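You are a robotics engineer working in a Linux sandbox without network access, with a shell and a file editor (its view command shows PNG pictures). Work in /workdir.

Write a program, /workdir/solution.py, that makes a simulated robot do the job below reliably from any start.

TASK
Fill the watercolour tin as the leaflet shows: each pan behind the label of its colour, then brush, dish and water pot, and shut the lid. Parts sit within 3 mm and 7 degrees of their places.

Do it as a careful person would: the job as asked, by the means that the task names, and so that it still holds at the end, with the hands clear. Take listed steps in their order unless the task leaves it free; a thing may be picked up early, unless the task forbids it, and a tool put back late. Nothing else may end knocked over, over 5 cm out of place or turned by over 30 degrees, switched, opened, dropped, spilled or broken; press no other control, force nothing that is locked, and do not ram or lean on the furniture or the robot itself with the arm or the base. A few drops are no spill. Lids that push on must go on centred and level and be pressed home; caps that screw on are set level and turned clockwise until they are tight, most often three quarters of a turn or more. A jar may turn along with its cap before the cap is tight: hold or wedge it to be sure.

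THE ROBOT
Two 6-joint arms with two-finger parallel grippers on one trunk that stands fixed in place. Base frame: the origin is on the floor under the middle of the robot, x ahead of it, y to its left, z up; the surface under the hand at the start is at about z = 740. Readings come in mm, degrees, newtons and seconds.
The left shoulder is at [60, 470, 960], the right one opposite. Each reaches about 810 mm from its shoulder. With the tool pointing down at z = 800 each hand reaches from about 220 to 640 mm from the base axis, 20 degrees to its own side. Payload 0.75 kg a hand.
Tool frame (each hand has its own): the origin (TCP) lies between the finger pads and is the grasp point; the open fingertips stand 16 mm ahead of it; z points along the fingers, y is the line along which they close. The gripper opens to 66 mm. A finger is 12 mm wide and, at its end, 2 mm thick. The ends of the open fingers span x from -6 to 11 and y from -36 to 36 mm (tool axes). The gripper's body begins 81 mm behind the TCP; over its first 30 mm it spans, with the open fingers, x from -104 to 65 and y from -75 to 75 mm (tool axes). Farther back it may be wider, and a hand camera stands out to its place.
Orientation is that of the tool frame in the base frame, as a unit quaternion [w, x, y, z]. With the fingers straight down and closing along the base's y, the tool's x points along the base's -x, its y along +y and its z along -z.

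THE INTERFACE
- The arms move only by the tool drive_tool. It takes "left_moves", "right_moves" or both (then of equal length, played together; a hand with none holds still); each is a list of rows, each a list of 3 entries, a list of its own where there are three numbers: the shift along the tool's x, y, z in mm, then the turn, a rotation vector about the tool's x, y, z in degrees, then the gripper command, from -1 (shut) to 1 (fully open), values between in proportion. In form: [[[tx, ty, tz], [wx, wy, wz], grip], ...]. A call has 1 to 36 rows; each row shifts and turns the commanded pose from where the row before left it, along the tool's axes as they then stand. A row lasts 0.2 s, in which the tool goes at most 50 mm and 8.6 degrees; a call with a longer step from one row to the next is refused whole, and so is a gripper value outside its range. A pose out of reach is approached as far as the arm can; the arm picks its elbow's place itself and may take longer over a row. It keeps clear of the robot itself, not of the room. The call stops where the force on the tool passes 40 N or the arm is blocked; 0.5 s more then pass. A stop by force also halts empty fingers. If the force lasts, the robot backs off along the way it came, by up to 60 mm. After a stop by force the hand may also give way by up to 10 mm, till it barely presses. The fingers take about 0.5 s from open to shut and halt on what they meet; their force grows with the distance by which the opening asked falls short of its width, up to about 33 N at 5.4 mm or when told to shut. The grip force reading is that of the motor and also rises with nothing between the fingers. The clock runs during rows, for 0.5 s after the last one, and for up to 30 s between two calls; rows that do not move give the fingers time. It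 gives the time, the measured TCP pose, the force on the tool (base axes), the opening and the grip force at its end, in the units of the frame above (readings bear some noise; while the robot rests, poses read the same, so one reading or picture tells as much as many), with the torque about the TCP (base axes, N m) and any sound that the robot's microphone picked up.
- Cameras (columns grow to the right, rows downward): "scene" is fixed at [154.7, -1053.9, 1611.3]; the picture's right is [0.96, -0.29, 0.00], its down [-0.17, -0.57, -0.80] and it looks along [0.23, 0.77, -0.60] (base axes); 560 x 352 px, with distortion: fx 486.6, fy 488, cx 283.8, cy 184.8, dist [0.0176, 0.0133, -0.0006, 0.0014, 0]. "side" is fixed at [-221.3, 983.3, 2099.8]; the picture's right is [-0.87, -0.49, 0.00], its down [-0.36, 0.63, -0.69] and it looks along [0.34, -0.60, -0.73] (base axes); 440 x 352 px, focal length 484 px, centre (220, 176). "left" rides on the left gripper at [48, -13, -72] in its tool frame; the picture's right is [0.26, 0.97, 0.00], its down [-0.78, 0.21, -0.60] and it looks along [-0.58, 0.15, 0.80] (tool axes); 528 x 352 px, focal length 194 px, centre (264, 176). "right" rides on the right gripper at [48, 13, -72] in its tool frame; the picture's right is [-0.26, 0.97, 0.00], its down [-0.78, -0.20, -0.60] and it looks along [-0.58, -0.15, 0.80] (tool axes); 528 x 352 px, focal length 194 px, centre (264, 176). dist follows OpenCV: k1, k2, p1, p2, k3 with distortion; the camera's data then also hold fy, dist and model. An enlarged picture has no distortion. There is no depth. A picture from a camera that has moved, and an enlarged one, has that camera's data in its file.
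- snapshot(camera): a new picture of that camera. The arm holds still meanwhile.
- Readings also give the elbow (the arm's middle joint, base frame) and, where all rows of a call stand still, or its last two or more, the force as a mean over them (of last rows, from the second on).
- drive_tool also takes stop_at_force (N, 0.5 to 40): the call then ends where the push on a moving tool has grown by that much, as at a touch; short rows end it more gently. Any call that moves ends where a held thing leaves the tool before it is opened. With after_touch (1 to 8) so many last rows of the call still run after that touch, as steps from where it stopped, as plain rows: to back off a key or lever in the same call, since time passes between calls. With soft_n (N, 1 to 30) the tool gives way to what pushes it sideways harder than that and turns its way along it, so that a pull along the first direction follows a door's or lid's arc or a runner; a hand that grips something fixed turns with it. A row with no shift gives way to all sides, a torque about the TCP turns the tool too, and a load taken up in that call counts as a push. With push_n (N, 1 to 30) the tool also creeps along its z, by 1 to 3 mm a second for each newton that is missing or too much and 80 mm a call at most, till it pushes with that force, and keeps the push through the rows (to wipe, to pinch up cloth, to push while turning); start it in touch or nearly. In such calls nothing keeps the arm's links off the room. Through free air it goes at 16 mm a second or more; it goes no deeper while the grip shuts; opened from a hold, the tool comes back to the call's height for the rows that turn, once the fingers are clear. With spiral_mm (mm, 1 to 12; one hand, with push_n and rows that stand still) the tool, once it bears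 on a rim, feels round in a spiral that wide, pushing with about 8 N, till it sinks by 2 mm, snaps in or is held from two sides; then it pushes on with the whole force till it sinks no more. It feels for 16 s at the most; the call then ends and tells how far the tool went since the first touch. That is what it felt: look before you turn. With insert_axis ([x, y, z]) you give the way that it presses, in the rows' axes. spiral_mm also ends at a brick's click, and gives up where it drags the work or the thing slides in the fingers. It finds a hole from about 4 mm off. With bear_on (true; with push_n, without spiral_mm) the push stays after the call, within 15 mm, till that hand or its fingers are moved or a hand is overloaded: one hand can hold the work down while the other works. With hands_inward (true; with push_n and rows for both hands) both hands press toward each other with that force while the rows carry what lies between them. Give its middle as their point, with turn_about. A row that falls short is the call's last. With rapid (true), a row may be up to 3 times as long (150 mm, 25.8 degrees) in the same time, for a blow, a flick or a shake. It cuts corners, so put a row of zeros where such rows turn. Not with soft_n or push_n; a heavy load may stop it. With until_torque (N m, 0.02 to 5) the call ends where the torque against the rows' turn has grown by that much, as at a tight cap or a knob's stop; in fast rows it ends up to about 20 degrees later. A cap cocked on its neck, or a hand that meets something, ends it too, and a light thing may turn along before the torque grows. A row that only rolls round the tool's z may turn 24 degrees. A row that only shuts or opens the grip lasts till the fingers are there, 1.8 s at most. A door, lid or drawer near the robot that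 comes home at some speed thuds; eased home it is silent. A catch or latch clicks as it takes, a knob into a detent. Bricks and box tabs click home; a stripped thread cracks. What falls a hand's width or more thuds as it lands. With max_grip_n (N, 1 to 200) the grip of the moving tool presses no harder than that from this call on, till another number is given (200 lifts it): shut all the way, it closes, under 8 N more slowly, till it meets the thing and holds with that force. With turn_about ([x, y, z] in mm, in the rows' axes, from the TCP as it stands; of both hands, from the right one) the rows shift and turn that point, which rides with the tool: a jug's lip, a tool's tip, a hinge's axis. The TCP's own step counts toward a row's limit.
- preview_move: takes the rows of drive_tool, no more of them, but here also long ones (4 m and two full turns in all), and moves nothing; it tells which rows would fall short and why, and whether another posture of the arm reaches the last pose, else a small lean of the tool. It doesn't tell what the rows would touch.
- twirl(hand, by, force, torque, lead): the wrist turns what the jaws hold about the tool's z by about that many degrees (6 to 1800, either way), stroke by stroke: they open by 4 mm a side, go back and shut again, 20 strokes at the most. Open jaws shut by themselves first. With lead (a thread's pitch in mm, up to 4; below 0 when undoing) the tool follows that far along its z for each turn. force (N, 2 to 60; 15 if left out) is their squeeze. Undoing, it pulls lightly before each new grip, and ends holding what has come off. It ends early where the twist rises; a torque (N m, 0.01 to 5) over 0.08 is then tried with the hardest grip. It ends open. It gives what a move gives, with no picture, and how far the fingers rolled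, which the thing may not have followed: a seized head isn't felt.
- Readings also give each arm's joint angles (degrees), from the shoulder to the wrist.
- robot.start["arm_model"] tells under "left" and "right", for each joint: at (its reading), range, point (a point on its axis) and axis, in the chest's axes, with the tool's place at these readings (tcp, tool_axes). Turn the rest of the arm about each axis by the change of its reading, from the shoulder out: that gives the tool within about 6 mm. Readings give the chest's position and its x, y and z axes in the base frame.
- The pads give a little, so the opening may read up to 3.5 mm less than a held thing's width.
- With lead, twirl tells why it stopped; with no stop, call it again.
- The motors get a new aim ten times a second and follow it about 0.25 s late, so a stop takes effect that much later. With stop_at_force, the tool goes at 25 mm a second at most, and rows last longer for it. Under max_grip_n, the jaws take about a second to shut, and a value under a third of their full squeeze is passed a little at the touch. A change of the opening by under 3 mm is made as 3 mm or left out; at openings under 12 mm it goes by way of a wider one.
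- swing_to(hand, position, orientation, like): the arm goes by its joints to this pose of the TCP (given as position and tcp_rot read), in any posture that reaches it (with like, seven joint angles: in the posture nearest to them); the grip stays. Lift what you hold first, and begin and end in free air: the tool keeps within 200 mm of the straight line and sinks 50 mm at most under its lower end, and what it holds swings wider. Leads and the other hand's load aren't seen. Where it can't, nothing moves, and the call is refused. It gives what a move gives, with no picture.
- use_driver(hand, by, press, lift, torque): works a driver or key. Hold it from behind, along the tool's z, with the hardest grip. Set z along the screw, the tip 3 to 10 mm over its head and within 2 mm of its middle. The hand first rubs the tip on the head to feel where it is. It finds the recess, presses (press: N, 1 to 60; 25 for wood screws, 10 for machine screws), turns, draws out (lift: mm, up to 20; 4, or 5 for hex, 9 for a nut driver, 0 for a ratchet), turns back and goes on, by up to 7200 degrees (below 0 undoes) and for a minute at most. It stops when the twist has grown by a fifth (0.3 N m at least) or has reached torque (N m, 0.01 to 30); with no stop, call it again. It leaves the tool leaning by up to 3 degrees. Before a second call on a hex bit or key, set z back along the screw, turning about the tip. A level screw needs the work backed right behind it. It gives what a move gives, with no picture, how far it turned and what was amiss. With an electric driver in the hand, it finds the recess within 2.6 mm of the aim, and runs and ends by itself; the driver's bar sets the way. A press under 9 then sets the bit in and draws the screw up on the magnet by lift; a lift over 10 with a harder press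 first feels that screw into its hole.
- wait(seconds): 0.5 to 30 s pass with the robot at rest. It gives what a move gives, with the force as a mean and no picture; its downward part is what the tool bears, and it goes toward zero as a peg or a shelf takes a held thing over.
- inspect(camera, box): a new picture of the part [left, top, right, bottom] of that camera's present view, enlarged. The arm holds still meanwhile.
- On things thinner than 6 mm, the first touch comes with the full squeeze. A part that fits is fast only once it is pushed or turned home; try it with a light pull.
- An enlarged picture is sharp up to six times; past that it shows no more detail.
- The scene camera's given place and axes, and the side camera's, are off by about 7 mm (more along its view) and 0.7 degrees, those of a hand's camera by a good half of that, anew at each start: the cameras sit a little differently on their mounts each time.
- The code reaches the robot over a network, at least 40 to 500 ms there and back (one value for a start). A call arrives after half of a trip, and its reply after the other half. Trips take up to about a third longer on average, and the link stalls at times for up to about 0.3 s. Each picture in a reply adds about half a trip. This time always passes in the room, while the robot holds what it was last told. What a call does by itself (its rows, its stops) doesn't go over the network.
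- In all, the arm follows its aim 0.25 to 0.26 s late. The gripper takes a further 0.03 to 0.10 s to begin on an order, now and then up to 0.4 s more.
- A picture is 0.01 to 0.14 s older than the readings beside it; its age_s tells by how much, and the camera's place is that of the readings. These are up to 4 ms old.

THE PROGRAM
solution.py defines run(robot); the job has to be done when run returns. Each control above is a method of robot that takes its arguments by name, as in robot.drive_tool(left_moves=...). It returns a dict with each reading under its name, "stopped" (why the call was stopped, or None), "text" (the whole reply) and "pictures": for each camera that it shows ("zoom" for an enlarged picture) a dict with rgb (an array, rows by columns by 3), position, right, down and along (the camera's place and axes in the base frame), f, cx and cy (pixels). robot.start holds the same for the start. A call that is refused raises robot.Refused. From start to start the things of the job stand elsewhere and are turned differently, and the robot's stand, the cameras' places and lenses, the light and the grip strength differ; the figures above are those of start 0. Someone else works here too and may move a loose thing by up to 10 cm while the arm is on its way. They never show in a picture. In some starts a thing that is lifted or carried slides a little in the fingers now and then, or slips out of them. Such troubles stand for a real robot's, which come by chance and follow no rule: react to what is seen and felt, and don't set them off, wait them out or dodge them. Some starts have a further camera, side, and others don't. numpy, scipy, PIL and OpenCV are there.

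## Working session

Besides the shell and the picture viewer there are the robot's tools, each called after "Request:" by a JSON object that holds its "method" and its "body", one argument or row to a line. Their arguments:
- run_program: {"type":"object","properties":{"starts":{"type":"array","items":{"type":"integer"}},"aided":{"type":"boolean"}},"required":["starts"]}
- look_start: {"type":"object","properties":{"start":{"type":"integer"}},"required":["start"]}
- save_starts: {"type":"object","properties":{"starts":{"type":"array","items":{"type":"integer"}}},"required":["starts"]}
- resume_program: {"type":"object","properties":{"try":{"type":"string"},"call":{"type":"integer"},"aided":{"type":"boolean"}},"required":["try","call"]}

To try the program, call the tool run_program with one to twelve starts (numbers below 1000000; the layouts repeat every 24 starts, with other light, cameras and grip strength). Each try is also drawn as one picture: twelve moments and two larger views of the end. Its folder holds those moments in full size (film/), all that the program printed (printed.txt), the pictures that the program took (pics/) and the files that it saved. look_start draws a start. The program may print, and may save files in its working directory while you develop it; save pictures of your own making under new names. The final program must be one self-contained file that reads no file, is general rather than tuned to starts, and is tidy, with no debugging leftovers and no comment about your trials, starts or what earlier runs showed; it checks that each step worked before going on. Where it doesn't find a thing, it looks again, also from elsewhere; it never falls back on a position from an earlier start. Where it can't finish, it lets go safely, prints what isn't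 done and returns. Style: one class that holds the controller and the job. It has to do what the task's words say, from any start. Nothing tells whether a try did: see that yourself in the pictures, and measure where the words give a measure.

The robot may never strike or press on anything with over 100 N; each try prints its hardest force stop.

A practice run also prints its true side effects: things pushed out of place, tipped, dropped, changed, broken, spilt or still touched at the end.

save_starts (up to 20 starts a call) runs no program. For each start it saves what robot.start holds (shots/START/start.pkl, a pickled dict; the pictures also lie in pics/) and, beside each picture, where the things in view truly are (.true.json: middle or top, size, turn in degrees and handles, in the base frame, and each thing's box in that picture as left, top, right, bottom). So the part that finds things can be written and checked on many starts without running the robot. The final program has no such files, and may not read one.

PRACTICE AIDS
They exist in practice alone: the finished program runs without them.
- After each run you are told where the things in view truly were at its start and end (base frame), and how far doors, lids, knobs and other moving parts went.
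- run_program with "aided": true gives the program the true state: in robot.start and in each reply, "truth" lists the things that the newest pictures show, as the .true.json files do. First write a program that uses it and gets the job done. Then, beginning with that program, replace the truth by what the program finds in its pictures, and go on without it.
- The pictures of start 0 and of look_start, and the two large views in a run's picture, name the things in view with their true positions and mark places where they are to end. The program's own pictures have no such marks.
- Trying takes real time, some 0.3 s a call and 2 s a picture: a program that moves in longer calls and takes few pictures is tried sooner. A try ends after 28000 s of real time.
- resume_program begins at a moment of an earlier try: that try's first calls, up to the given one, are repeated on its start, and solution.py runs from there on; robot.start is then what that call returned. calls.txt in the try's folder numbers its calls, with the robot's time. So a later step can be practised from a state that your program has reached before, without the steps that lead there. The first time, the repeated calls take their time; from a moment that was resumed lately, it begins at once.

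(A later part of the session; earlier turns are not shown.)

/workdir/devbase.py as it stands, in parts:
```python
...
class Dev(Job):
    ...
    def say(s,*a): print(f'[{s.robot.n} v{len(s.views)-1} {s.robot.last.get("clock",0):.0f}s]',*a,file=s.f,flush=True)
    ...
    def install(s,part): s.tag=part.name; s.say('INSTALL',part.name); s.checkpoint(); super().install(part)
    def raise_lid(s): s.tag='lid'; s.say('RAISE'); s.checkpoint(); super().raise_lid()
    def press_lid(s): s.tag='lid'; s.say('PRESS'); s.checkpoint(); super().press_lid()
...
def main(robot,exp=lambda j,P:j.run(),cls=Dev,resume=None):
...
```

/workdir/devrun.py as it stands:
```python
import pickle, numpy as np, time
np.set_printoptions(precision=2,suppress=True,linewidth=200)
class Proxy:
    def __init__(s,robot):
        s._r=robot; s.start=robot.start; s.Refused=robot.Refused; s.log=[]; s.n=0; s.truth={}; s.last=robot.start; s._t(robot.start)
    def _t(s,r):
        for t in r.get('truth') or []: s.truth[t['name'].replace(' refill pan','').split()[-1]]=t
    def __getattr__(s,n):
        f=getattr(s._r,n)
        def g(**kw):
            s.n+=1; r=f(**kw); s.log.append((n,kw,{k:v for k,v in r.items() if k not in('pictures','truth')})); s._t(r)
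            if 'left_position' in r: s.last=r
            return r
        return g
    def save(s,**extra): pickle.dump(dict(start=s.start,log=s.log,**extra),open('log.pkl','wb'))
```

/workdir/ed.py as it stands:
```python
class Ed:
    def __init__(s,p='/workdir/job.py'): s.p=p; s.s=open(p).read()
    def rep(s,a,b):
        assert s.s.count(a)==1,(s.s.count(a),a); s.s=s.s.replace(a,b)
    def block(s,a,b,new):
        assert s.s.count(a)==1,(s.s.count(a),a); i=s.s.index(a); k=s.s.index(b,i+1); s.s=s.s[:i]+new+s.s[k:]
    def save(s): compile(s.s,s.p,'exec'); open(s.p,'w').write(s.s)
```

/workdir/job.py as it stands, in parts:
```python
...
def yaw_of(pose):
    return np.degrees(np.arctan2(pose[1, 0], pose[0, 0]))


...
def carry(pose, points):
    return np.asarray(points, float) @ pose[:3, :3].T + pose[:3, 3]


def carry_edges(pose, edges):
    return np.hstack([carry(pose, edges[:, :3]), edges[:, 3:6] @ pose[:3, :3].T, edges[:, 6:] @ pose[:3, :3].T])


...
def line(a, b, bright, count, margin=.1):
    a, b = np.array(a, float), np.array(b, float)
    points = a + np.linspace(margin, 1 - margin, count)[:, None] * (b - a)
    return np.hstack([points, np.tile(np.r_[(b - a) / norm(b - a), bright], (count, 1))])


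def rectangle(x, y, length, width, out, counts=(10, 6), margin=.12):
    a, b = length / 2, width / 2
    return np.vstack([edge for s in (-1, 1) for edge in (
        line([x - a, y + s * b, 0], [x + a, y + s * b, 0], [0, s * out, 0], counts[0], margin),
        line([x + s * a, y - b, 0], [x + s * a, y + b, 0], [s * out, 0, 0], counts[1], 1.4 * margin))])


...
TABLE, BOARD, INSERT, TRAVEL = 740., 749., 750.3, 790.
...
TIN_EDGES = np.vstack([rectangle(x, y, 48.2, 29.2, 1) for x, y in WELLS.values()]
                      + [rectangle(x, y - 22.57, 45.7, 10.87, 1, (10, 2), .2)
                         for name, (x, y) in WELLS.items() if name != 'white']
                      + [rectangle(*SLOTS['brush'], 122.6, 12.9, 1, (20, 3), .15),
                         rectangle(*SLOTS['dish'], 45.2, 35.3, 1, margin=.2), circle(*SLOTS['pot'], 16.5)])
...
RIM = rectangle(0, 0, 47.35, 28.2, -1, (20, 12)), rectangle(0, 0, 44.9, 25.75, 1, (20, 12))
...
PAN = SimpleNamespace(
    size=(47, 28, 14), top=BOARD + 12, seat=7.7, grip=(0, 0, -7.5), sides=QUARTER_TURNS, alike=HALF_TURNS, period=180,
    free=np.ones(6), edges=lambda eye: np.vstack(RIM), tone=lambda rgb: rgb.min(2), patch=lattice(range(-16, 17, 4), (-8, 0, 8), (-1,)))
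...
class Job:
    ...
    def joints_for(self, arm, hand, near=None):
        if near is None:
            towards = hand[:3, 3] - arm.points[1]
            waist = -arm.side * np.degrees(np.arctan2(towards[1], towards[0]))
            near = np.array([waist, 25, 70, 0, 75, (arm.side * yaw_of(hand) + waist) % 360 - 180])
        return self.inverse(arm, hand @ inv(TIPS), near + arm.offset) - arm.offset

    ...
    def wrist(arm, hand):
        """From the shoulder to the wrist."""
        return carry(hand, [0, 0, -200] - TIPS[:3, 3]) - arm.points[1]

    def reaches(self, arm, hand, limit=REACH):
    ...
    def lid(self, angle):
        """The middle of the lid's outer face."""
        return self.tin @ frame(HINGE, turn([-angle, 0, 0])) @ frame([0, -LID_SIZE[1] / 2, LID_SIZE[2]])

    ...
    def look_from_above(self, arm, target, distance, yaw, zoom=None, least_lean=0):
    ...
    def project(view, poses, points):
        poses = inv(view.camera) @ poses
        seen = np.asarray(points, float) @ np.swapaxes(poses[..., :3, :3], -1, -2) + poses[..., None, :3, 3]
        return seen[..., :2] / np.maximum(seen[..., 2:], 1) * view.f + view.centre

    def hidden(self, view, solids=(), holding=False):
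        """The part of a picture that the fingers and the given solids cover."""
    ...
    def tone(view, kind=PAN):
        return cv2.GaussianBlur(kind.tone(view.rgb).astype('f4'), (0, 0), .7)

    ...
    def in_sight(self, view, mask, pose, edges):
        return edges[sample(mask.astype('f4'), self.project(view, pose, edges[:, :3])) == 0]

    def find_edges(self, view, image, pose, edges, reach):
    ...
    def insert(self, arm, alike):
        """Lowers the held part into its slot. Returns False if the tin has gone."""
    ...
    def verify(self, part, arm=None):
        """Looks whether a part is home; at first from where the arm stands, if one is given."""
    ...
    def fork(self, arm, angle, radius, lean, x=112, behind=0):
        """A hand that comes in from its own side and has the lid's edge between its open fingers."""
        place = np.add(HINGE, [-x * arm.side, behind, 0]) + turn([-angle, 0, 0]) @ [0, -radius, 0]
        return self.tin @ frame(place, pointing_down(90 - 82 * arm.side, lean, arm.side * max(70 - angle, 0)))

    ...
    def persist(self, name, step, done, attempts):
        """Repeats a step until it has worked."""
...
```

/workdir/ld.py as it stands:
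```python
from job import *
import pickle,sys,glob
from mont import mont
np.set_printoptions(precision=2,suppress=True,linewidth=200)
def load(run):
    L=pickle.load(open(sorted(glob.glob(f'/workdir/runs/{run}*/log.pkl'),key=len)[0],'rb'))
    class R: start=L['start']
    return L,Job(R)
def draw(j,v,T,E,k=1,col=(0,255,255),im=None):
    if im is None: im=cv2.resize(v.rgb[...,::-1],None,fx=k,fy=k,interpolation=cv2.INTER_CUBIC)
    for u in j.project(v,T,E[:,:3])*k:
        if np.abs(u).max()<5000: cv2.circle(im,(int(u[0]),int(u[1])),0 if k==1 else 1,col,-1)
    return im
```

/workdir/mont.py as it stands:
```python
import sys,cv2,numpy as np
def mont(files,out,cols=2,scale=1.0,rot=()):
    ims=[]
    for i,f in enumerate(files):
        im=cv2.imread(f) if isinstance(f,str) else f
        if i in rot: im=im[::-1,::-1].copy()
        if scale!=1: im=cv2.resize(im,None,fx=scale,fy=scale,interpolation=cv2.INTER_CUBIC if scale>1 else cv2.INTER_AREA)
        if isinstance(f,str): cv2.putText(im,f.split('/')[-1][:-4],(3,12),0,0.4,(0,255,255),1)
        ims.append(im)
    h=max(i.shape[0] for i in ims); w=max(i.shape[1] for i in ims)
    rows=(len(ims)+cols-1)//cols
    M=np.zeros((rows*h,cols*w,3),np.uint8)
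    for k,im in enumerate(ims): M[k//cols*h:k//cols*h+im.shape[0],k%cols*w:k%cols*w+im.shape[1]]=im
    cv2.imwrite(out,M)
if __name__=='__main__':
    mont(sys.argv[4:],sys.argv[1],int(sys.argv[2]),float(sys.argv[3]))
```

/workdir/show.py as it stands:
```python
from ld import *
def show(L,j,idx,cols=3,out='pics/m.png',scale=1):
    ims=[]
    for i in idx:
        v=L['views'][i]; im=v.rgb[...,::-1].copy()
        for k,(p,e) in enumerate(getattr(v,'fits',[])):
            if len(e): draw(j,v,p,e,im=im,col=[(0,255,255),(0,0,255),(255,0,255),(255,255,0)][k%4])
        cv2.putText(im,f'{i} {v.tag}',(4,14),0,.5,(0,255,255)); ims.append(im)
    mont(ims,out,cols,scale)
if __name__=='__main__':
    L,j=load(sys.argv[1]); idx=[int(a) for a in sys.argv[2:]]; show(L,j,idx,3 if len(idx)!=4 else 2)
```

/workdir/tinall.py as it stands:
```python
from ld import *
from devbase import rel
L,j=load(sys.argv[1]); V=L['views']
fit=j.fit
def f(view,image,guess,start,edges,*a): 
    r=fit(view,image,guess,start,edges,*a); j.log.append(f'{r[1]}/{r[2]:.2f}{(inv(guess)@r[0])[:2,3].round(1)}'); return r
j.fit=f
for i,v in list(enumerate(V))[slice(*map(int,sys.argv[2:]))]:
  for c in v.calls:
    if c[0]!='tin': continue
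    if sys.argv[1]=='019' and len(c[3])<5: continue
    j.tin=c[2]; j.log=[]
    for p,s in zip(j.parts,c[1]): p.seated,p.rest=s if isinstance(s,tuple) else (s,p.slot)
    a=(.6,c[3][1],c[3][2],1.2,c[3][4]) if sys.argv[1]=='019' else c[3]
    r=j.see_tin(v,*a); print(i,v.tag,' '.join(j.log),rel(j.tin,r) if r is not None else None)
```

```bash
cd /workdir && grep -v see_hold runs/027_start9/trace.txt | cut -c1-220 | head -40; python show.py 027_start9 7 8 10 11 14 15
```

```text
[410 v0 690s] scan dish:457,-263,123/9 pot:481,-367,0/2
[410 v0 690s] INSTALL dish
[410 v0 690s]  plan 0 11.5 ('right', 0, 90) True 0.0s
[412 v1 695s]   part confirm 96 1.0 0.4 [-1.4  1.  -0.2] [ 0.   0.  -0.3] z761.8
[413 v1 698s]   ease fetch z769.3 [2.7 1.2 2.3] [4.6, 3.1, 0.4] 
[414 v2 698s]   part confirm 96 1.0 0.4 [ 0.1 -0.4  0.3] [0. 0. 0.] z762.1
[415 v2 702s]   ease fetch z754.6 [1.8 0.3 1.7] [0.9, 0.0, 0.6] 
[418 v3 705s]   part fetch 94 0.98 0.33 [-0.   0.1 -0. ] [-0. -0. -0.] z788.3
[420 v4 709s]   part see_both 56 0.58 0.2 [-0.   0.1 -0. ] [-0.  0. -0.] z800.6
[421 v5 709s]   tin see_both OK 322 0.94 0.34 [ 0.1 -0.3 -0. ] [-0.2  0.1 -0.1] z750.2 tilt0.2
[423 v5 715s]   ease insert z770.1 [-0.8 -0.7  1.2] [-5.4, -4.6, -1.6] 
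[424 v6 715s]   part see_both 82 0.85 0.2 [-0.  0. -0.] [-0.  0.  0.] z777.1
[425 v7 715s]   tin see_both OK 63 0.95 0.32 [-0.2 -0.3  0.2] [0.2 0.1 0.2] z750.3 tilt0.1
[434 v7 727s]   lower -2.0 (0.7 0.3 0.3|3) (0.3 0.3 -2.7|0) (1.3 1.2 1.9|3) (1.2 1.2 1.1|3) (0.7 0.8 0.4|2) (0.3 0.4 2.5|2) (0.0 -0.4 0.1|4) (0.4 -0.1 1.5|4)
[438 v8 732s]   tin verify OK 58 0.97 0.33 [ 0.1  0.3 -0. ] [-0. -0.  0.] z750.3 tilt0.1
[438 v8 732s]   part verify 93 0.97 0.28 [ 0.   0.3 -1.4] [-0.8  0.6  0.1] z757.6
[438 v8 732s]  HOME dish [ 0.   0.3 -1.4] [-0.8  0.6  0.1] TRUE [467.0, -105.0, 751.0] tilt 0 off [ 0.3 -0.5] dyaw 0.0 tin [418.0, -60.0] -93.0
[438 v8 732s] INSTALL pot
[438 v8 732s]  plan 0 1.0 ('right', 0, 180) True 0.0s
[440 v9 736s]   part confirm 96 1.0 0.4 [-0.5 -1.2 -0.3] [-0. -0.  0.] z765.7
[441 v9 740s]   ease fetch z772.7 [0.9 0.9 1.6] [-6.3, -0.8, 0.1] 
[442 v10 740s]   part confirm 96 1.0 0.4 [-0.1  0.   0.1] [-0. -0. -0.] z765.8
[443 v10 744s]   ease fetch z757.8 [ 0.7 -0.8  1. ] [-2.9, -0.9, 0.6] 
[446 v11 747s]   part fetch 90 0.94 0.37 [ 0.1 -0.   0.1] [-0. -0.  0.] z791.4
[448 v12 751s]   part see_both 88 0.92 0.38 [ 0.1 -0.   0.1] [ 0. -0.  0.] z802.9
[449 v13 751s]   tin see_both OK 274 0.95 0.32 [-0.2  0.2 -0.4] [-0.1 -0.1 -0.2] z750.0 tilt0.2
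[451 v13 757s]   ease insert z772.8 [-0.1  0.5 -0.9] [4.2, 4.7, -1.1] 
[452 v14 757s]   part see_both 89 0.93 0.33 [ 0.1 -0.   0. ] [0. 0. 0.] z778.9
[453 v15 757s]   tin see_both FAIL 89 0.93 0.11  z771.9 tilt0.2
[455 v16 762s]   tin survey_tin OK 174 0.88 0.27 [ 1.6  1.3 -0.4] [0.1 0.  0.1] z749.4 tilt0.1
[457 v17 766s]   part see_both 88 0.92 0.38 [ 0.1 -0.   0.1] [-0. -0.  0.] z806.2
[458 v18 766s]   tin see_both OK 298 0.99 0.34 [-2.  -0.8  0.5] [-0.1 -0.1 -0.1] z750.2 tilt0.2
[460 v18 772s]   ease insert z773.1 [0.1 0.1 0.9] [-6.2, -4.1, -0.8] 
[461 v19 772s]   part see_both 88 0.92 0.34 [ 0.1 -0.   0. ] [ 0. -0.  0.] z780.9
[462 v20 772s]   tin see_both FAIL 88 0.92 0.11  z774.0 tilt0.2
[464 v21 777s]   tin survey_tin OK 190 0.89 0.28 [ 2.   0.4 -0.2] [0.2 0.1 0. ] z749.7 tilt0.1
[466 v22 781s]   part see_both 89 0.93 0.38 [ 0.1 -0.   0.1] [-0. -0.  0.] z806.3
[467 v23 781s]   tin see_both OK 293 0.99 0.33 [-2.1 -0.8  0.2] [-0.2 -0.1  0. ] z750.2 tilt0.2
[469 v23 787s]   ease insert z773.1 [-0.  -0.1  0.9] [-4.4, -3.2, 0.5] 
[470 v24 787s]   part see_both 89 0.93 0.33 [ 0. -0.  0.] [ 0. -0.  0.] z781.0
```

View /workdir/pics/m.png

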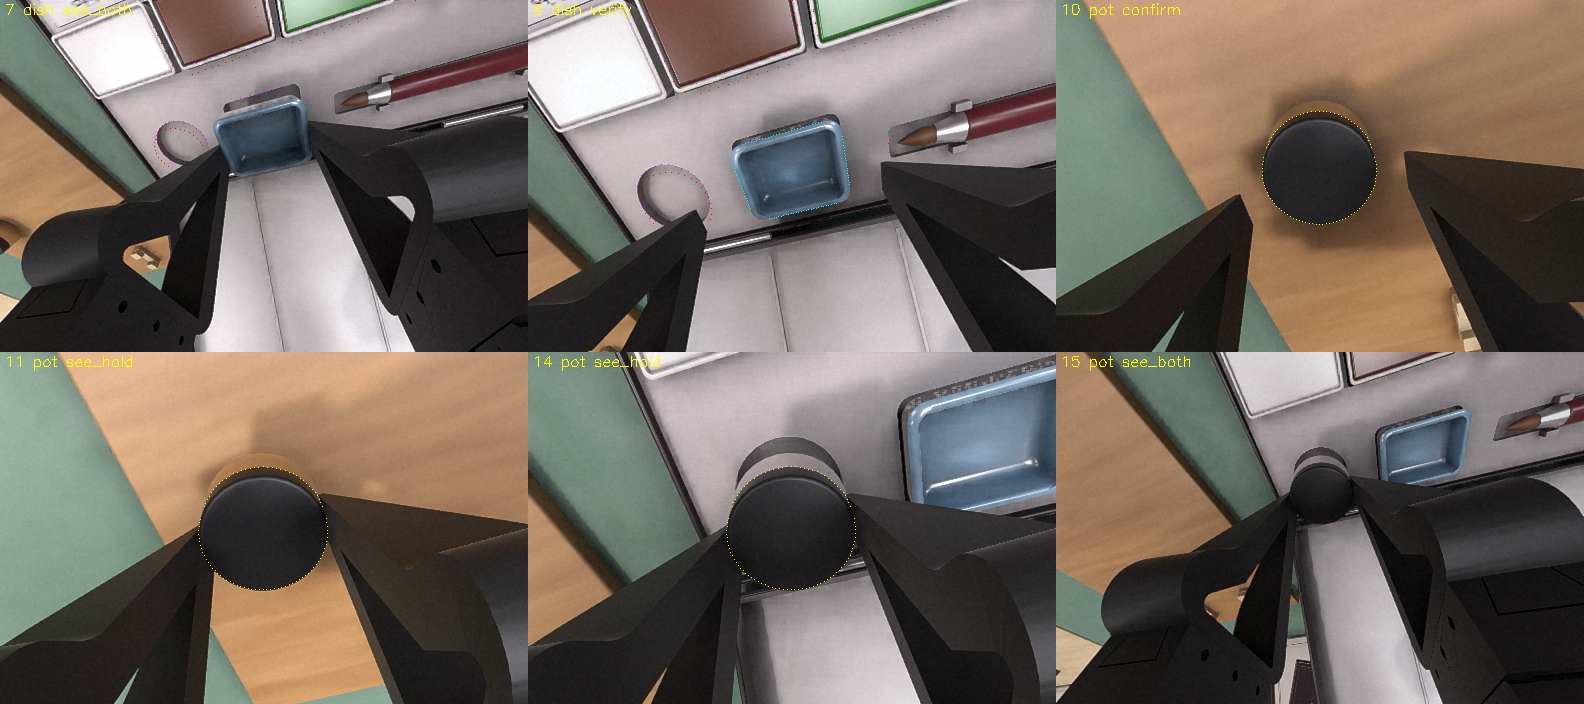

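```bash
cd /workdir && cat > /tmp/v.py <<'EOF'
import sys; sys.path.insert(0,'/workdir')
from ld import *
res={}
for run in ('026_start9','026_start3'):
  L,j=load(run); V=L['views']
  for i,v in enumerate(V[:130]):
    for c in v.calls:
        if c[0]=='tin' and c[5] is not None:
            T=c[5]; eye=carry(inv(T),v.camera[:3,3]); img=j.tone(v); m=j.hidden(v,c[3][4] if len(c[3])>4 else ())
            if eye[2]>200: continue
            for name,a,b,br in (('x+',[129,25,0],[129,72,0],[-1,0,0]),('x-',[-129,25,0],[-129,72,0],[1,0,0]),('y+',[-125,76.5,0],[125,76.5,0],[0,-1,0]),('y-',[-125,-76.5,0],[125,-76.5,0],[0,1,0])):
                E=j.in_sight(v,m,T,line(a,b,br,30,0))
                if len(E)<8: continue
                at,n,f=j.find_edges(v,img,T,E,6)
                if f.sum()<6: continue
                p0=j.project(v,T,E[:,:3]); p1=j.project(v,T,E[:,:3]+E[:,6:])
                d=np.median((((at-p0)*n).sum(1)/((p1-p0)*n).sum(1))[f])
                res.setdefault(name,[]).append((round(float((eye-a)@br/eye[2]),2),round(float(d),1)))
for k,r in res.items():
    r=sorted(r); print(k,r[::max(1,len(r)//22)])
EOF
python /tmp/v.py
```

```text
x- [(-0.21, 0.3), (-0.19, 0.3), (-0.18, 0.3), (-0.18, 0.3), (-0.15, 0.4), (-0.14, 0.1), (-0.13, 0.1), (-0.13, 0.1), (-0.13, 0.1), (-0.13, 0.2), (-0.12, 0.1), (-0.12, 0.2), (0.09, -0.1), (0.2, -0.2), (0.23, -0.4), (0.25, -0.3), (0.28, -0.1), (0.32, -0.2), (0.84, -0.1), (1.08, 0.3), (1.11, 0.5), (1.21, 0.2), (1.54, -0.6), (1.57, -0.7), (1.61, -1.2), (1.63, -1.1), (1.71, -1.5), (1.76, -0.8), (1.82, -1.8), (1.82, -1.2), (1.91, -0.4), (2.1, -2.5), (2.1, -2.2), (2.12, -2.3), (2.12, -1.7), (2.14, -2.0), (2.24, -1.1), (2.45, -1.1), (2.61, -1.4), (2.71, -2.3)]
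y+ [(0.35, -0.4), (0.47, -0.5), (0.54, -0.9), (0.66, -0.4), (0.68, -0.5), (0.72, -0.4), (0.76, -0.5), (0.79, -0.5), (0.81, -0.6), (0.87, -0.8), (0.88, -0.5), (0.9, -0.6), (0.93, -0.5), (0.96, -0.8), (1.01, -0.9), (1.03, -0.5), (1.1, -0.8), (1.13, -0.8), (1.2, -0.9), (1.26, -1.1), (1.29, -1.0), (1.37, -0.5), (1.44, -0.8)]
y- [(-0.17, -0.7), (-0.12, -0.6), (0.01, -0.7), (0.06, -0.8), (0.12, -0.9), (0.12, -0.8), (0.13, -0.8), (0.14, -0.9), (0.14, -0.9), (0.14, -0.9), (0.15, -0.8), (0.15, -0.8), (0.16, -1.0), (0.16, -0.8), (0.17, -1.3), (0.17, -0.9), (0.18, -0.8), (0.23, -0.8), (0.24, -0.8), (0.25, -0.8), (0.27, -0.9), (0.3, -0.8), (0.31, -0.9), (0.33, -0.9), (0.49, -0.9), (0.5, -1.0), (0.5, -0.9), (0.5, -0.9), (0.56, -0.8), (0.57, -0.9), (0.59, -1.0), (0.6, -0.9), (0.68, -0.8)]
x+ [(-0.18, 0.3), (-0.17, 0.3), (-0.16, 0.3), (-0.16, 0.3), (-0.14, 0.1), (-0.14, 0.1), (-0.14, 0.2), (-0.13, 0.0), (-0.13, 0.2), (-0.13, 0.2), (-0.12, 0.1), (-0.12, 0.1), (0.27, -0.2), (0.29, -0.2), (0.3, -0.2), (0.31, -0.4), (1.24, -0.8), (1.62, -1.5), (1.63, -1.2), (1.64, -1.4), (1.73, -1.5), (1.9, -1.2), (1.95, -1.0), (1.97, -1.7), (2.05, -2.0), (2.05, -1.7), (2.21, -2.3), (2.24, -1.7), (2.28, -2.2), (2.3, -1.4), (2.35, -2.2), (2.35, -2.1), (2.35, -1.4), (2.41, -2.2), (2.45, -1.8), (2.48, -2.3), (2.73, -2.0), (2.78, -1.9), (2.83, -1.8)]
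```

```bash
cd /workdir && cat > /tmp/e.py <<'EOF'
from ed import Ed
e=Ed()
e.rep('''def pot_edges(eye):''','''def wall_edges(eye):
    edges = rectangle(0, 0, 258.6, 154.6, -1, (50, 40), .03)
    slant = ((eye - edges[:, :3]) * edges[:, 6:]).sum(1) / eye[2]
    edges[slant < 0, 2] = 3.7
    return edges[slant < 1]


def pot_edges(eye):''')
e.block('''        rims = np.vstack([TIN_EDGES[:0]]''','''    def see_tin''','''        low = np.vstack([TIN_EDGES, wall_edges(carry(inv(tin), view.camera[:3, 3]))])
        rims = np.vstack([low[:0]] + [carry_edges(part.rest, RIM[part.name != 'white'][::2]) for part in seated
                                      if part.kind is PAN])
        masks = [cv2.dilate(self.hidden(view, things).astype('u1'), np.ones((5, 5))) for things in (covered, solids)]
        return np.vstack([self.in_sight(view, mask, tin, edges) for mask, edges in zip(masks, (low, rims))])

''')
e.rep("top=BOARD + 13, seat=8.7,","top=BOARD + 13, seat=7.5,")
e.save()
EOF
python /tmp/e.py; python tinall.py 027_start9 0 26 | cut -c1-150|head -14;  python tinall.py 026_start3 0 140 | cut -c1-150| awk 'NR%3==0'; grep INSTALL runs/027_start9/trace.txt; sed -n '436,440p' runs/027_start9/calls.txt
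```

```text
5 dish see_both 359/0.95[ 0.1 -0.4] 360/0.96[ 0.1 -0.4] 359/0.95[ 0.1 -0.4] [ 0.1 -0.3  0. ] [-0.2  0.1 -0.1]
7 dish see_both 125/0.98[-0.2 -0.2] 76/0.61[-0.5  2.4] 126/0.98[-0.1 -0.2] [-0.2 -0.4 -0.1] [ 0.2 -0.1  0.2]
8 dish verify 116/0.98[-0.1  0.2] 65/0.51[-0.2  3.7] 114/0.96[-0.1  0.2] [-0.   0.3 -0.4] [-0.1 -0.2 -0.1]
13 pot see_both 313/0.95[-0.3 -0.1] 311/0.96[-0.3 -0.1] 310/0.95[-0.3 -0.1] [-0.2  0.2 -0.4] [-0.1 -0.1 -0.2]
15 pot see_both 58/0.95[-0.2 -0.4] 26/0.45[-1.3  3.4] 58/0.92[-0.2 -0.4] [-0.3 -0.6  0. ] [ 0.1 -0.1  0.1]
16 pot look_from_above 268/0.91[1.6 1. ] 267/0.90[1.6 0.9] 269/0.91[1.5 0.9] [ 1.6  0.9 -0.2] [0.1 0.2 0.1]
18 pot see_both 328/0.97[-2. -1.] 327/1.00[-2.  -0.9] 333/0.99[-2. -1.] [-2.  -0.8  0.6] [-0.1 -0.1 -0.1]
20 pot see_both 50/0.78[-0.3 -0.9] 23/0.39[-0.5  2.4] 62/0.95[ 0.6 -1. ] [ 0.5 -1.3 -0.1] [0.1 0.  0.2]
21 pot look_from_above 277/0.90[2.  0.2] 280/0.88[2.  0.2] 278/0.89[2.  0.2] [ 2.   0.2 -0.3] [0.  0.4 0.1]
23 pot see_both 325/0.96[-2.1 -0.8] 324/0.99[-2.1 -0.8] 331/0.98[-2.1 -0.8] [-2.1 -0.8  0.2] [-0.2 -0.1  0. ]
25 pot see_both 60/0.95[ 0.6 -0.4] 27/0.46[-1.2  2.9] 62/0.93[ 0.6 -0.4] [ 0.6 -0.6 -0.1] [ 0.1 -0.   0.1]
4 cal look_from_above 493/0.96[ 0.7 -0. ] 494/0.96[ 0.7 -0. ] 493/0.97[ 0.7 -0. ] [0.8 0.  0. ] [-0.7  0.3 -0.1]
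11 cal look_from_above 632/0.97[0.9 0.1] 634/0.97[0.9 0.1] 632/0.97[0.9 0.1] [0.9 0.3 0.7] [0.1 0.5 0.2]
20 blue see_both 379/0.91[-0.   0.7] 379/0.91[-0.   0.7] 377/0.91[-0.   0.7] [-0.   0.8 -0.2] [0.2 0.2 0. ]
28 teal see_both 325/0.94[ 0.  -0.4] 328/0.95[ 0.  -0.4] 325/0.95[ 0.  -0.4] [ 0.  -0.3  0.2] [-0.1  0.   0.1]
36 green see_both 104/0.42[0.6 1.9] 244/0.98[  0.5 -11.4] 244/0.98[  0.5 -11.4] [  0.7 -11.3   0.1] [-0.3 -0.2 -0.5]
44 brown see_both 83/0.35[-1.2 -1.9] 235/0.95[-1.4 11.2] 232/0.95[-1.4 11.2] [-1.6 10.8  0.9] [0.2 0.1 0.5]
53 brown verify 383/0.97[-0.7  0.7] 374/0.98[-0.7  0.7] 380/0.97[-0.7  0.7] [-0.7  0.6  0. ] [-0.   0.1  0.1]
66 white see_both 302/0.90[0.  0.2] 304/0.90[0.  0.2] 303/0.90[0.  0.2] [ 0.   0.1 -0. ] [-0.1  0.1  0.1]
74 yellow see_both 397/0.95[0.3 0.4] 391/0.95[0.3 0.4] 393/0.95[0.3 0.3] [ 0.3  0.3 -0.1] [-0.  0. -0.]
82 orange see_both 331/0.94[-0.2 -0.4] 331/0.92[-0.2 -0.4] 333/0.94[-0.2 -0.4] [-0.2 -0.4 -0.2] [-0.   0.1 -0. ]
90 red see_both 231/0.95[0.9 0.6] 223/0.93[0.8 0.6] 230/0.93[0.9 0.6] [0.9 0.6 0.4] [ 0.1  0.1 -0.1]
98 pink see_both 154/0.94[-0.8  0.5] 149/0.91[-0.8  0.4] 153/0.94[-0.8  0.5] [-0.7  0.5  0.1] [-0.   0.1 -0.1]
106 purple see_both 319/0.89[-0.4 -0.1] 313/0.89[-0.4 -0.1] 316/0.89[-0.4 -0.1] [-0.3  0.2  0. ] [-0.1  0.  -0.1]
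118 brush see_both 85/0.37[-0.1  1.1] 230/0.91[-0.  10.3] 233/0.91[-0.  10.3] [-0.3 11.2  0.5] [ 0.4 -0.   0.8]
124 brush see_both 129/0.88[0.3 0.3] 70/0.46[2.2 0.4] 129/0.87[0.3 0.3] [0.3 0.3 0.9] [-0.1 -0.1  0. ]
132 dish see_both 143/0.38[0.  0.8] 298/0.87[  0.1 -12.3] 299/0.86[  0.1 -12.3] [  0.4 -11.8  -0.2] [-0.3 -0.1 -0.7]
137 dish see_both 340/0.90[-1.6 -0.4] 338/0.92[-1.6 -0.4] 340/0.90[-1.6 -0.4] [-1.6 -0.4  1.5] [-0.3  0.3 -0. ]
[410 v0 690s] INSTALL dish
[438 v8 732s] INSTALL pot
[493 v36 826s] INSTALL pot
[540 v61 905s] INSTALL pot
436 730.6 s drive_tool
437 732.5 s drive_tool
438 732.8 s inspect
439 736.5 s drive_tool
440 736.9 s inspect
```

```bash
cd /workdir && cat > solution.py <<'EOF'
import sys; sys.path.insert(0,'/workdir')
from devbase import *
def exp(j,P):
    for part in j.parts:
        if not j.persist(part.name, lambda: j.install(part), lambda: part.seated, 2): return
    j.tag='check'
    for part in j.parts: j.verify(part)
    j.tag='lid'
    j.raise_lid()
    for yaw in (-90,-45): j.look_from_above(j.arm,j.lid(56)[:3,3],260,yaw*j.arm.side,1.3); j.say(P.truth['lid'],P.truth['tin'])
    j.press_lid()
    for yaw,d in ((-90,250),(-45,300),(0,300)): j.look_from_above(j.arm,j.lid(0)[:3,3],d,yaw*j.arm.side,1.5); j.say(P.truth['lid'],P.truth['tin'])
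def run(robot): main(robot,exp,resume=('027_start9',438))
EOF
```

```text
(no output)
```

Request:
{"method": "resume_program", "body": {
  "try": "027_start9",
  "call": 438,
  "aided": true
}}

```text
start 9: the program ran to its end; ended at 845 s after 59 calls; force stops 0; side effects: none; picture: runs/028_start9/film.png
truly, at the start (base frame, mm): watercolour tin middle [416.0, -57.0, 747.0], turned -94.0 degrees; teal refill pan middle [371.0, 243.0, 756.0], turned -80.0 degrees; red refill pan middle [387.0, 160.0, 756.0], turned -80.0 degrees; white refill pan middle [432.0, 254.0, 756.0], turned -80.0 degrees; yellow refill pan middle [443.0, 187.0, 756.0], turned 122.0 degrees; brown refill pan middle [493.0, 265.0, 756.0], turned -80.0 degrees; pink refill pan middle [509.0, 183.0, 756.0], turned -80.0 degrees; blue refill pan middle [554.0, 276.0, 756.0], turned -80.0 degrees; orange refill pan middle [569.0, 194.0, 756.0], turned -80.0 degrees; green refill pan middle [379.0, -289.0, 756.0], turned -86.0 degrees; purple refill pan middle [385.0, -373.0, 756.0], turned -86.0 degrees; travel brush middle [567.0, -313.0, 760.0], turned 5.0 degrees; small blue dish middle [461.0, -263.0, 756.0], turned -57.0 degrees; little water pot middle [485.0, -367.0, 758.0], turned 144.0 degrees; pan board middle [470.0, 218.0, 744.0], turned -80.0 degrees; watercolour tin lid middle [561.0, -66.0, 802.0], turned to 135.0 degrees (shut 0.0, open 135.0)
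truly, at the end (base frame, mm): watercolour tin middle [418.0, -60.0, 747.0], turned -93.0 degrees; teal refill pan middle [419.0, -9.0, 751.0], turned -93.0 degrees; red refill pan middle [372.0, -58.0, 751.0], turned -93.0 degrees; white refill pan middle [411.0, -161.0, 751.0], turned -93.0 degrees; yellow refill pan middle [378.0, 44.0, 751.0], turned 87.0 degrees; brown refill pan middle [413.0, -111.0, 751.0], turned -93.0 degrees; pink refill pan middle [369.0, -107.0, 751.0], turned -93.0 degrees; blue refill pan middle [422.0, 42.0, 751.0], turned -93.0 degrees; orange refill pan middle [374.0, -7.0, 751.0], turned -93.0 degrees; green refill pan middle [417.0, -60.0, 751.0], turned -93.0 degrees; purple refill pan middle [366.0, -159.0, 751.0], turned -94.0 degrees; travel brush middle [473.0, -2.0, 753.0], turned -3.0 degrees; small blue dish middle [467.0, -105.0, 751.0], turned -93.0 degrees; little water pot middle [465.0, -161.0, 753.0], turned 141.0 degrees; folded yellow t-shirt middle [431.0, 511.0, 792.0], turned -90.0 degrees; folded yellow t-shirt middle [437.0, 505.0, 771.0], turned -89.0 degrees
truly, parts that move: watercolour tin lid turns from 0 (shut) to 135 (open) degrees: 135 at the start, 135 to 135 on the way, 135 at the end
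Traceback (most recent call last):
  File "/workdir/devbase.py", line 66, in main
    try: exp(j,P)
         ~~~^^^^^
  File "solution.py", line 9, in exp
    j.raise_lid()
    ~~~~~~~~~~~^^
  File "/workdir/devbase.py", line 44, in raise_lid
    def raise_lid(s): s.tag='lid'; s.say('RAISE'); s.checkpoint(); super().raise_lid()
                                                                   ~~~~~~~~~~~~~~~~~^^
  File "/workdir/job.py", line 1038, in raise_lid
    raise Trouble('no hand reaches it')
job.Trouble: no hand reaches it
not seated: [] shut False real 37s cpu 7s
```

```bash
cd /workdir && grep -E "HOME|TROUBLE|lower|RAISE|FAIL" runs/028_start9/trace.txt | cut -c1-200; cat > /tmp/v.py <<'EOF'
import sys; sys.path.insert(0,'/workdir')
from ld import *
L,j=load('028_start9'); j.arms=L['arms']; j.tin=list(L['points'].values())[-1]['job']['tin']; print(j.tin[:3,3],yaw_of(j.tin))
for arm in j.arms:
  for radius,lean in ((105, 48), (105, 60), (80, 48), (80, 60), (80, 72)):
    out=[]
    for a in (135,90,40):
        h=j.fork(arm,a,radius,lean,behind=15)
        try: q=j.joints_for(arm,h).round()
        except Trouble: q=None
        out.append((round(norm(j.wrist(arm,h))),q,j.reaches(arm,h)))
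    print(arm.name,radius,lean,out)
print(j.arms[0].limits)
EOF
python /tmp/v.py
```

```text
[461 v6 768s]   lower -2.1 (0.4 -0.3 0.6|3) (-0.5 -0.5 0.7|2) (-1.6 -1.4 -1.8|1) (1.1 0.8 0.4|3) (0.1 0.5 -0.6|3) (0.9 -0.0 -1.2|3) (1.4 0.7 1.4|13)
[465 v7 773s]  HOME pot [-0.6  1.2 -1. ] [-0.2  0.1  0. ] TRUE [465.0, -161.0, 753.0] tilt 0 off [-0.8  0.4] dyaw -36.0 tin [418.0, -60.0] -93.0
[468 v8 783s]  HOME blue [-0.3  0.2 -0.2] [0.2 0.3 0.2] TRUE [422.0, 42.0, 751.0] tilt 0 off [-0.3  0.5] dyaw 0.0 tin [418.0, -60.0] -93.0
[471 v9 792s]  HOME teal [-0.3  0.  -0.1] [ 0.  -0.1  0.5] TRUE [419.0, -9.0, 751.0] tilt 0 off [-0.1  0.1] dyaw 0.0 tin [418.0, -60.0] -93.0
[473 v10 795s]  HOME green [ 0.3  0.6 -0.1] [ 0.   0.  -0.1] TRUE [417.0, -60.0, 751.0] tilt 0 off [0.1 0.8] dyaw 0.0 tin [418.0, -60.0] -93.0
[475 v11 798s]  HOME brown [ 0.2 -0.1 -0.1] [ 0.  -0.1  0.4] TRUE [413.0, -111.0, 751.0] tilt 0 off [ 0.3 -0.5] dyaw 0.0 tin [418.0, -60.0] -93.0
[477 v12 801s]  HOME white [-0.4  0.5  0.4] [ 0.1 -0.  -0.1] TRUE [411.0, -161.0, 751.0] tilt 0 off [-0.6  0.1] dyaw 0.0 tin [418.0, -60.0] -93.0
[480 v13 811s]  HOME yellow [0.5 0.4 0. ] [0.2 0.1 0. ] TRUE [378.0, 44.0, 751.0] tilt 0 off [0.  1.4] dyaw 0.0 tin [418.0, -60.0] -93.0
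[483 v14 821s]  HOME orange [ 0.3 -0.4 -0.2] [-0.  -0.3  0.1] TRUE [374.0, -7.0, 751.0] tilt 0 off [0.3 0.1] dyaw 0.0 tin [418.0, -60.0] -93.0
[485 v15 824s]  HOME red [ 0.6  0.5 -0.5] [-0.1  0.1 -0. ] TRUE [372.0, -58.0, 751.0] tilt 0 off [0.4 0.8] dyaw 0.0 tin [418.0, -60.0] -93.0
[487 v16 826s]  HOME pink [-0.3  0.7 -0.1] [ 0.  -0.1 -0.1] TRUE [369.0, -107.0, 751.0] tilt 0 off [-1.4  0.3] dyaw 0.0 tin [418.0, -60.0] -93.0
[489 v17 830s]  HOME purple [ 0.3  0.3 -0.5] [-0.1  0.  -0.2] TRUE [366.0, -159.0, 751.0] tilt 0 off [-0.2  0.1] dyaw -1.0 tin [418.0, -60.0] -93.0
[491 v18 833s]  HOME brush [-0.8 -0.3  0.4] [-0.   0.5 -0.1] TRUE [473.0, -2.0, 753.0] tilt 90 off [-0.7  0.1] dyaw 0.0 tin [418.0, -60.0] -93.0
[493 v19 836s]  HOME dish [ 0.1  0.2 -1.6] [-0.5 -0.1 -0. ] TRUE [467.0, -105.0, 751.0] tilt 0 off [ 0.3 -0.5] dyaw 0.0 tin [418.0, -60.0] -93.0
[495 v20 839s]  HOME pot [-0.1  0.7  0.4] [0.3 0.1 0. ] TRUE [465.0, -161.0, 753.0] tilt 0 off [-0.8  0.4] dyaw -36.0 tin [418.0, -60.0] -93.0
[495 v20 839s] RAISE
[413.02 -61.06 750.01] -93.10510572000288
left 105 48 [(582, array([ 28.,  61.,  43.,  49.,  58., -78.]), np.False_), (518, array([ 31.,  43.,  74.,  57.,  48., -88.]), np.True_), (394, array([  43.,   32.,  110.,  136.,   22., -185.]), np.False_)]
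left 105 60 [(568, array([ 25.,  61.,  52.,  69.,  55., -96.]), np.False_), (500, array([  29.,   44.,   80.,   79.,   49., -109.]), np.True_), (390, array([  38.,   36.,  111.,  133.,   40., -186.]), np.False_)]
left 80 48 [(566, array([ 28.,  58.,  53.,  53.,  53., -84.]), np.True_), (516, array([ 31.,  45.,  74.,  59.,  47., -91.]), np.True_), (410, array([  41.,   36.,  106.,  133.,   23., -183.]), np.False_)]
left 80 60 [(553, array([  26.,   59.,   59.,   73.,   53., -103.]), np.True_), (500, array([  29.,   47.,   80.,   81.,   49., -113.]), np.True_), (407, array([  37.,   40.,  107.,  130.,   40., -185.]), np.False_)]
left 80 72 [(548, array([  24.,   62.,   62.,   91.,   58., -118.]), np.False_), (493, array([  27.,   50.,   82.,   98.,   56., -129.]), np.True_), (417, array([  33.,   46.,  104.,  127.,   56., -186.]), np.False_)]
right 105 48 [(504, array([ 15.,  43.,  79.,  62.,  49., -99.]), np.True_), (436, array([  18.,   29.,   99.,   68.,   44., -105.]), np.True_), (303, array([  30.,   22.,  131.,  144.,   30., -195.]), np.False_)]
right 105 60 [(493, array([  12.,   46.,   83.,   80.,   53., -116.]), np.True_), (421, array([  15.,   32.,  103.,   87.,   50., -124.]), np.True_), (303, array([  24.,   27.,  132.,  135.,   47., -195.]), np.False_)]
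right 80 48 [(487, array([  15.,   43.,   85.,   66.,   46., -104.]), np.True_), (434, array([  18.,   32.,  100.,   71.,   43., -109.]), np.True_), (320, array([  28.,   26.,  128.,  142.,   31., -195.]), np.False_)]
right 80 60 [(477, array([  12.,   45.,   88.,   84.,   52., -122.]), np.True_), (422, array([  15.,   35.,  103.,   90.,   50., -128.]), np.True_), (322, array([  23.,   32.,  127.,  134.,   48., -194.]), np.False_)]
right 80 72 [(474, array([  10.,   50.,   88.,   97.,   61., -134.]), np.True_), (417, array([  12.,   40.,  105.,  102.,   60., -141.]), np.True_), (337, array([  18.,   39.,  124.,  126.,   63., -195.]), np.False_)]
[[-175.  175.]
 [-104.   70.]
 [   2.  178.]
 [-175.  175.]
 [-105.  126.]
 [-175.  175.]]
```

```bash
cd /workdir && ls runs | sed -n '14,24p'; cat runs/017*/solution.py | head -70; cat runs/017*/printed.txt | cut -c1-180 | head -50
```

```text
014_start0
015_start9
016_start3
017_start9
018_start1
018_start12
018_start16
018_start2
018_start4
018_start7
019_start9
import sys; sys.path.insert(0,'/workdir')
from devbase import *
def run(robot): main(robot,exp)
def exp(j,P):
    for a in j.arms: j.anchor(a)
    j.park(j.arms[0]); a=j.arms[1]; calib(j,a); j.filled=[]
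    P.snapshot(camera='scene')
    pickplace(j,P,a,'brush',BRUSH,SLOTS['brush'],22,off=(1,0),deep=9,enter=6)
    P.snapshot(camera='scene')
    pickplace(j,P,a,'dish',DISH,SLOTS['dish'],5)
    P.snapshot(camera='scene')
    pickplace(j,P,a,'pot',POT,SLOTS['pot'],0)
    j.move(a,raised(j.hand(a),100)); j.park(a); a=j.arms[0]; calib(j,a)
    def fork(th,x=-112,r=105,dy=0,lean=48):
        t=np.radians(th); return a.tin@frame([x,79-r*np.cos(t)+dy,3.7+r*np.sin(t)],pointing_down(8,lean,max(0,70-th)))
    def top(th,out,r=135):
        t=np.radians(th); return a.tin@frame([-10,79-r*np.cos(t)+out*np.sin(t),3.7+r*np.sin(t)+out*np.cos(t)],pointing_down(20,25))
    def lid():
        t=P.truth['lid']; print(t['now'],P.truth['tin']['centre'],P.last['left_contact_force'],(inv(a.tin)@j.hand(a))[:3,3],P.last['text'][-200:].replace('\n','|') if 'click' in P.last['text'] or 'thud' in P.last['text'] else '')
    j.move(a,raised(j.hand(a),60),raised(fork(135,-150,dy=15),40),fork(135,-140,dy=15))
    j.move(a,fork(135,dy=15),step=10); P.snapshot(camera='scene'); lid()
    j.move(a,*[fork(t) for t in range(130,39,-5)]); lid()
    j.move(a,fork(40,dy=8),fork(40,-160,dy=8),step=8); P.snapshot(camera='scene'); lid()
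    j.move(a,raised(j.hand(a),70),top(48,60)); j.tag='half'; j.look(a); j.set_opening(a,0)
    j.move(a,top(48,25),*[top(t,14) for t in range(45,9,-5)],step=10); j.look(a); P.snapshot(camera='scene'); lid()
    for t in (5,2,0):
        j.ease(a,top(t,14),0); P.snapshot(camera='scene'); lid()
    for n in (5,12,20):
        j.drive(a,[],6,push_n=n); print(P.last['text'][:300]); P.snapshot(camera='scene'); lid()
    a.command=a.tool; j.anchor(a); j.move(a,raised(j.hand(a),40)); j.set_opening(a,66); P.snapshot(camera='scene'); lid()
    for yaw,d in ((-90,250),(-45,300),(0,300)):
        j.move(a,j.viewpoint(a,carry(a.tin,[0,0,15]),d,yaw)); j.tag='shut'; j.look(a,carry(a.tin,[0,0,15]),1.5)
right [  0.91   0.23   0.17  -2.78   1.13  -1.78 410.68 -61.3  -93.63  -0.06]
brush seen 117 0.94 [-1.44 -2.78 -0.79] [ 0.02 -0.   -1.55] 765.21
 ease [ 1.06 -1.55  0.15]
 seen 115 0.93 [-0.19  0.64 -0.28] [0.02 0.02 0.06] 764.94
 ease [ 0.16 -0.87 -0.18]
 opening 10.6 moved [-0.23  0.11  0.09] [ 0.07  0.1  -0.09]
 held 73 0.91 [ 1.86 -0.12  0.66] [-0.07 -3.79 -0.65] 10.6
 ease [0.68 0.42 3.18]
 held 71 0.87 [-1.71  0.29 -1.7 ] [ 0.01  2.96 -0.42]
 tin 0.46 30 0.52 [-14.29  -9.68   2.41] [3.69 1.65 7.74]
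 ease [ 1.35 -0.91  0.66]
 down [ 1.22 -0.78 -5.67] [ 0.02 -0.07  0.26]
  brush: [454.0, 19.0, 759.0] yaw 41.0 tilt 93 intin [-30.51  52.86 759.  ] dyaw -54.0
 in 74 0.9 42 [1.92 1.04 2.11] [ 4.97  1.2  -1.01]
  brush: [449.0, 19.0, 755.0] yaw 1.0 tilt 88 intin [-31.59  51.95 755.  ] dyaw 86.0
 after 108 0.99 90 [ 4.07 -0.   -0.19] [ 4.14 -1.18 -0.5 ]
dish seen 79 0.62 [-26.22  10.97  -1.73] [ 0.01 -0.    0.38] 761.67
 ease [0.71 0.71 0.65]
 seen 92 0.72 [1.13 0.67 1.03] [ 0.01  0.   -1.36] 762.75
 ease [-1.24 -1.13 -1.05]
 opening 33.4 moved [-0.15  0.66  0.48] [-0.04 -0.17  0.  ]
 held 64 0.5 [ 0.23 -1.59  1.54] [-0.38  1.46  0.78] 33.4
 ease [ 0.12  0.33 -0.83]
 held 87 0.68 [-0.95 -0.19 -1.1 ] [-0.93 -2.21 -0.84]
 tin 0.24 71 0.49 [ 5.12 -4.99  0.03] [-2.03  0.22  1.68]
 ease [-2.07 -0.05 -4.94]
 down [-0.73  1.57 -1.21] [ 0.28  0.23 -0.05]
  dish: [461.0, -85.0, 760.0] yaw -83.0 tilt 3 intin [ 73.06  54.84 760.  ] dyaw 2.0
 in 90 0.7 77 [-2.58  1.74 -1.37] [-1.49  0.82  0.29]
  dish: [460.0, -84.0, 757.0] yaw -83.0 tilt 0 intin [ 71.97  53.93 757.  ] dyaw 2.0
 after 78 0.61 96 [ 7.67  1.75 -3.23] [-3.69  0.37  1.87]
pot seen 28 0.29 [-25.67  -2.37  -0.89] [-0.    0.02  0.01] 761.86
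 ease [-0.54 -1.14  0.57]
 seen 36 0.38 [-4.2  -1.76 -1.24] [ 0.01 -0.02 -0.  ] 760.68
 ease [-0.02 -0.12  0.79]
 opening 30.8 moved [-0.38  0.55  0.45] [ 0.08  0.08 -0.  ]
 held 87 0.91 [-2.73  0.09  5.46] [-0.49 -0.77 -0.02] 30.8
 ease [ 0.72 -0.74  3.02]
 held 70 0.73 [ 0.24 -0.07  0.54] [ 0.53 -0.79 -0.01]
 tin 0.14 32 0.21 [ 0.92 -6.08 -3.08] [-2.03 -0.2   0.3 ]
 ease [ 1.92 -0.1   4.07]
 down [-3.76  5.31  5.53] [1.   0.84 0.09]
  pot: [465.0, -139.0, 763.0] yaw 144.0 tilt 2 intin [127.2   54.12 763.  ] dyaw 49.0
 in 73 0.76 37 [-0.14  0.11  8.46] [-3.22 -1.    1.5 ]
  pot: [463.0, -122.0, 758.0] yaw 146.0 tilt 22 intin [110.09  53.61 758.  ] dyaw 51.0
 after 22 0.23 50 [-3.26 -5.35 -9.1 ] [ 4.44 -0.35  3.  ]
left [  0.17   0.32  -0.35  -0.44  -2.    -0.75 407.31 -17.94 -84.2   -0.  ]
134.5 [400.0, -18.0, 747.0] [-5.7, 2.4, 0.7] [-115.36  169.59   76.87] 
59.2 [397.0, -21.0, 747.0] [4.4, -2.5, -1.3] [-114.46   12.47   80.06] 
56.4 [397.0, -21.0, 747.0] [0.8, -1.0, -1.5] [-163.24   16.3    75.42] 
```

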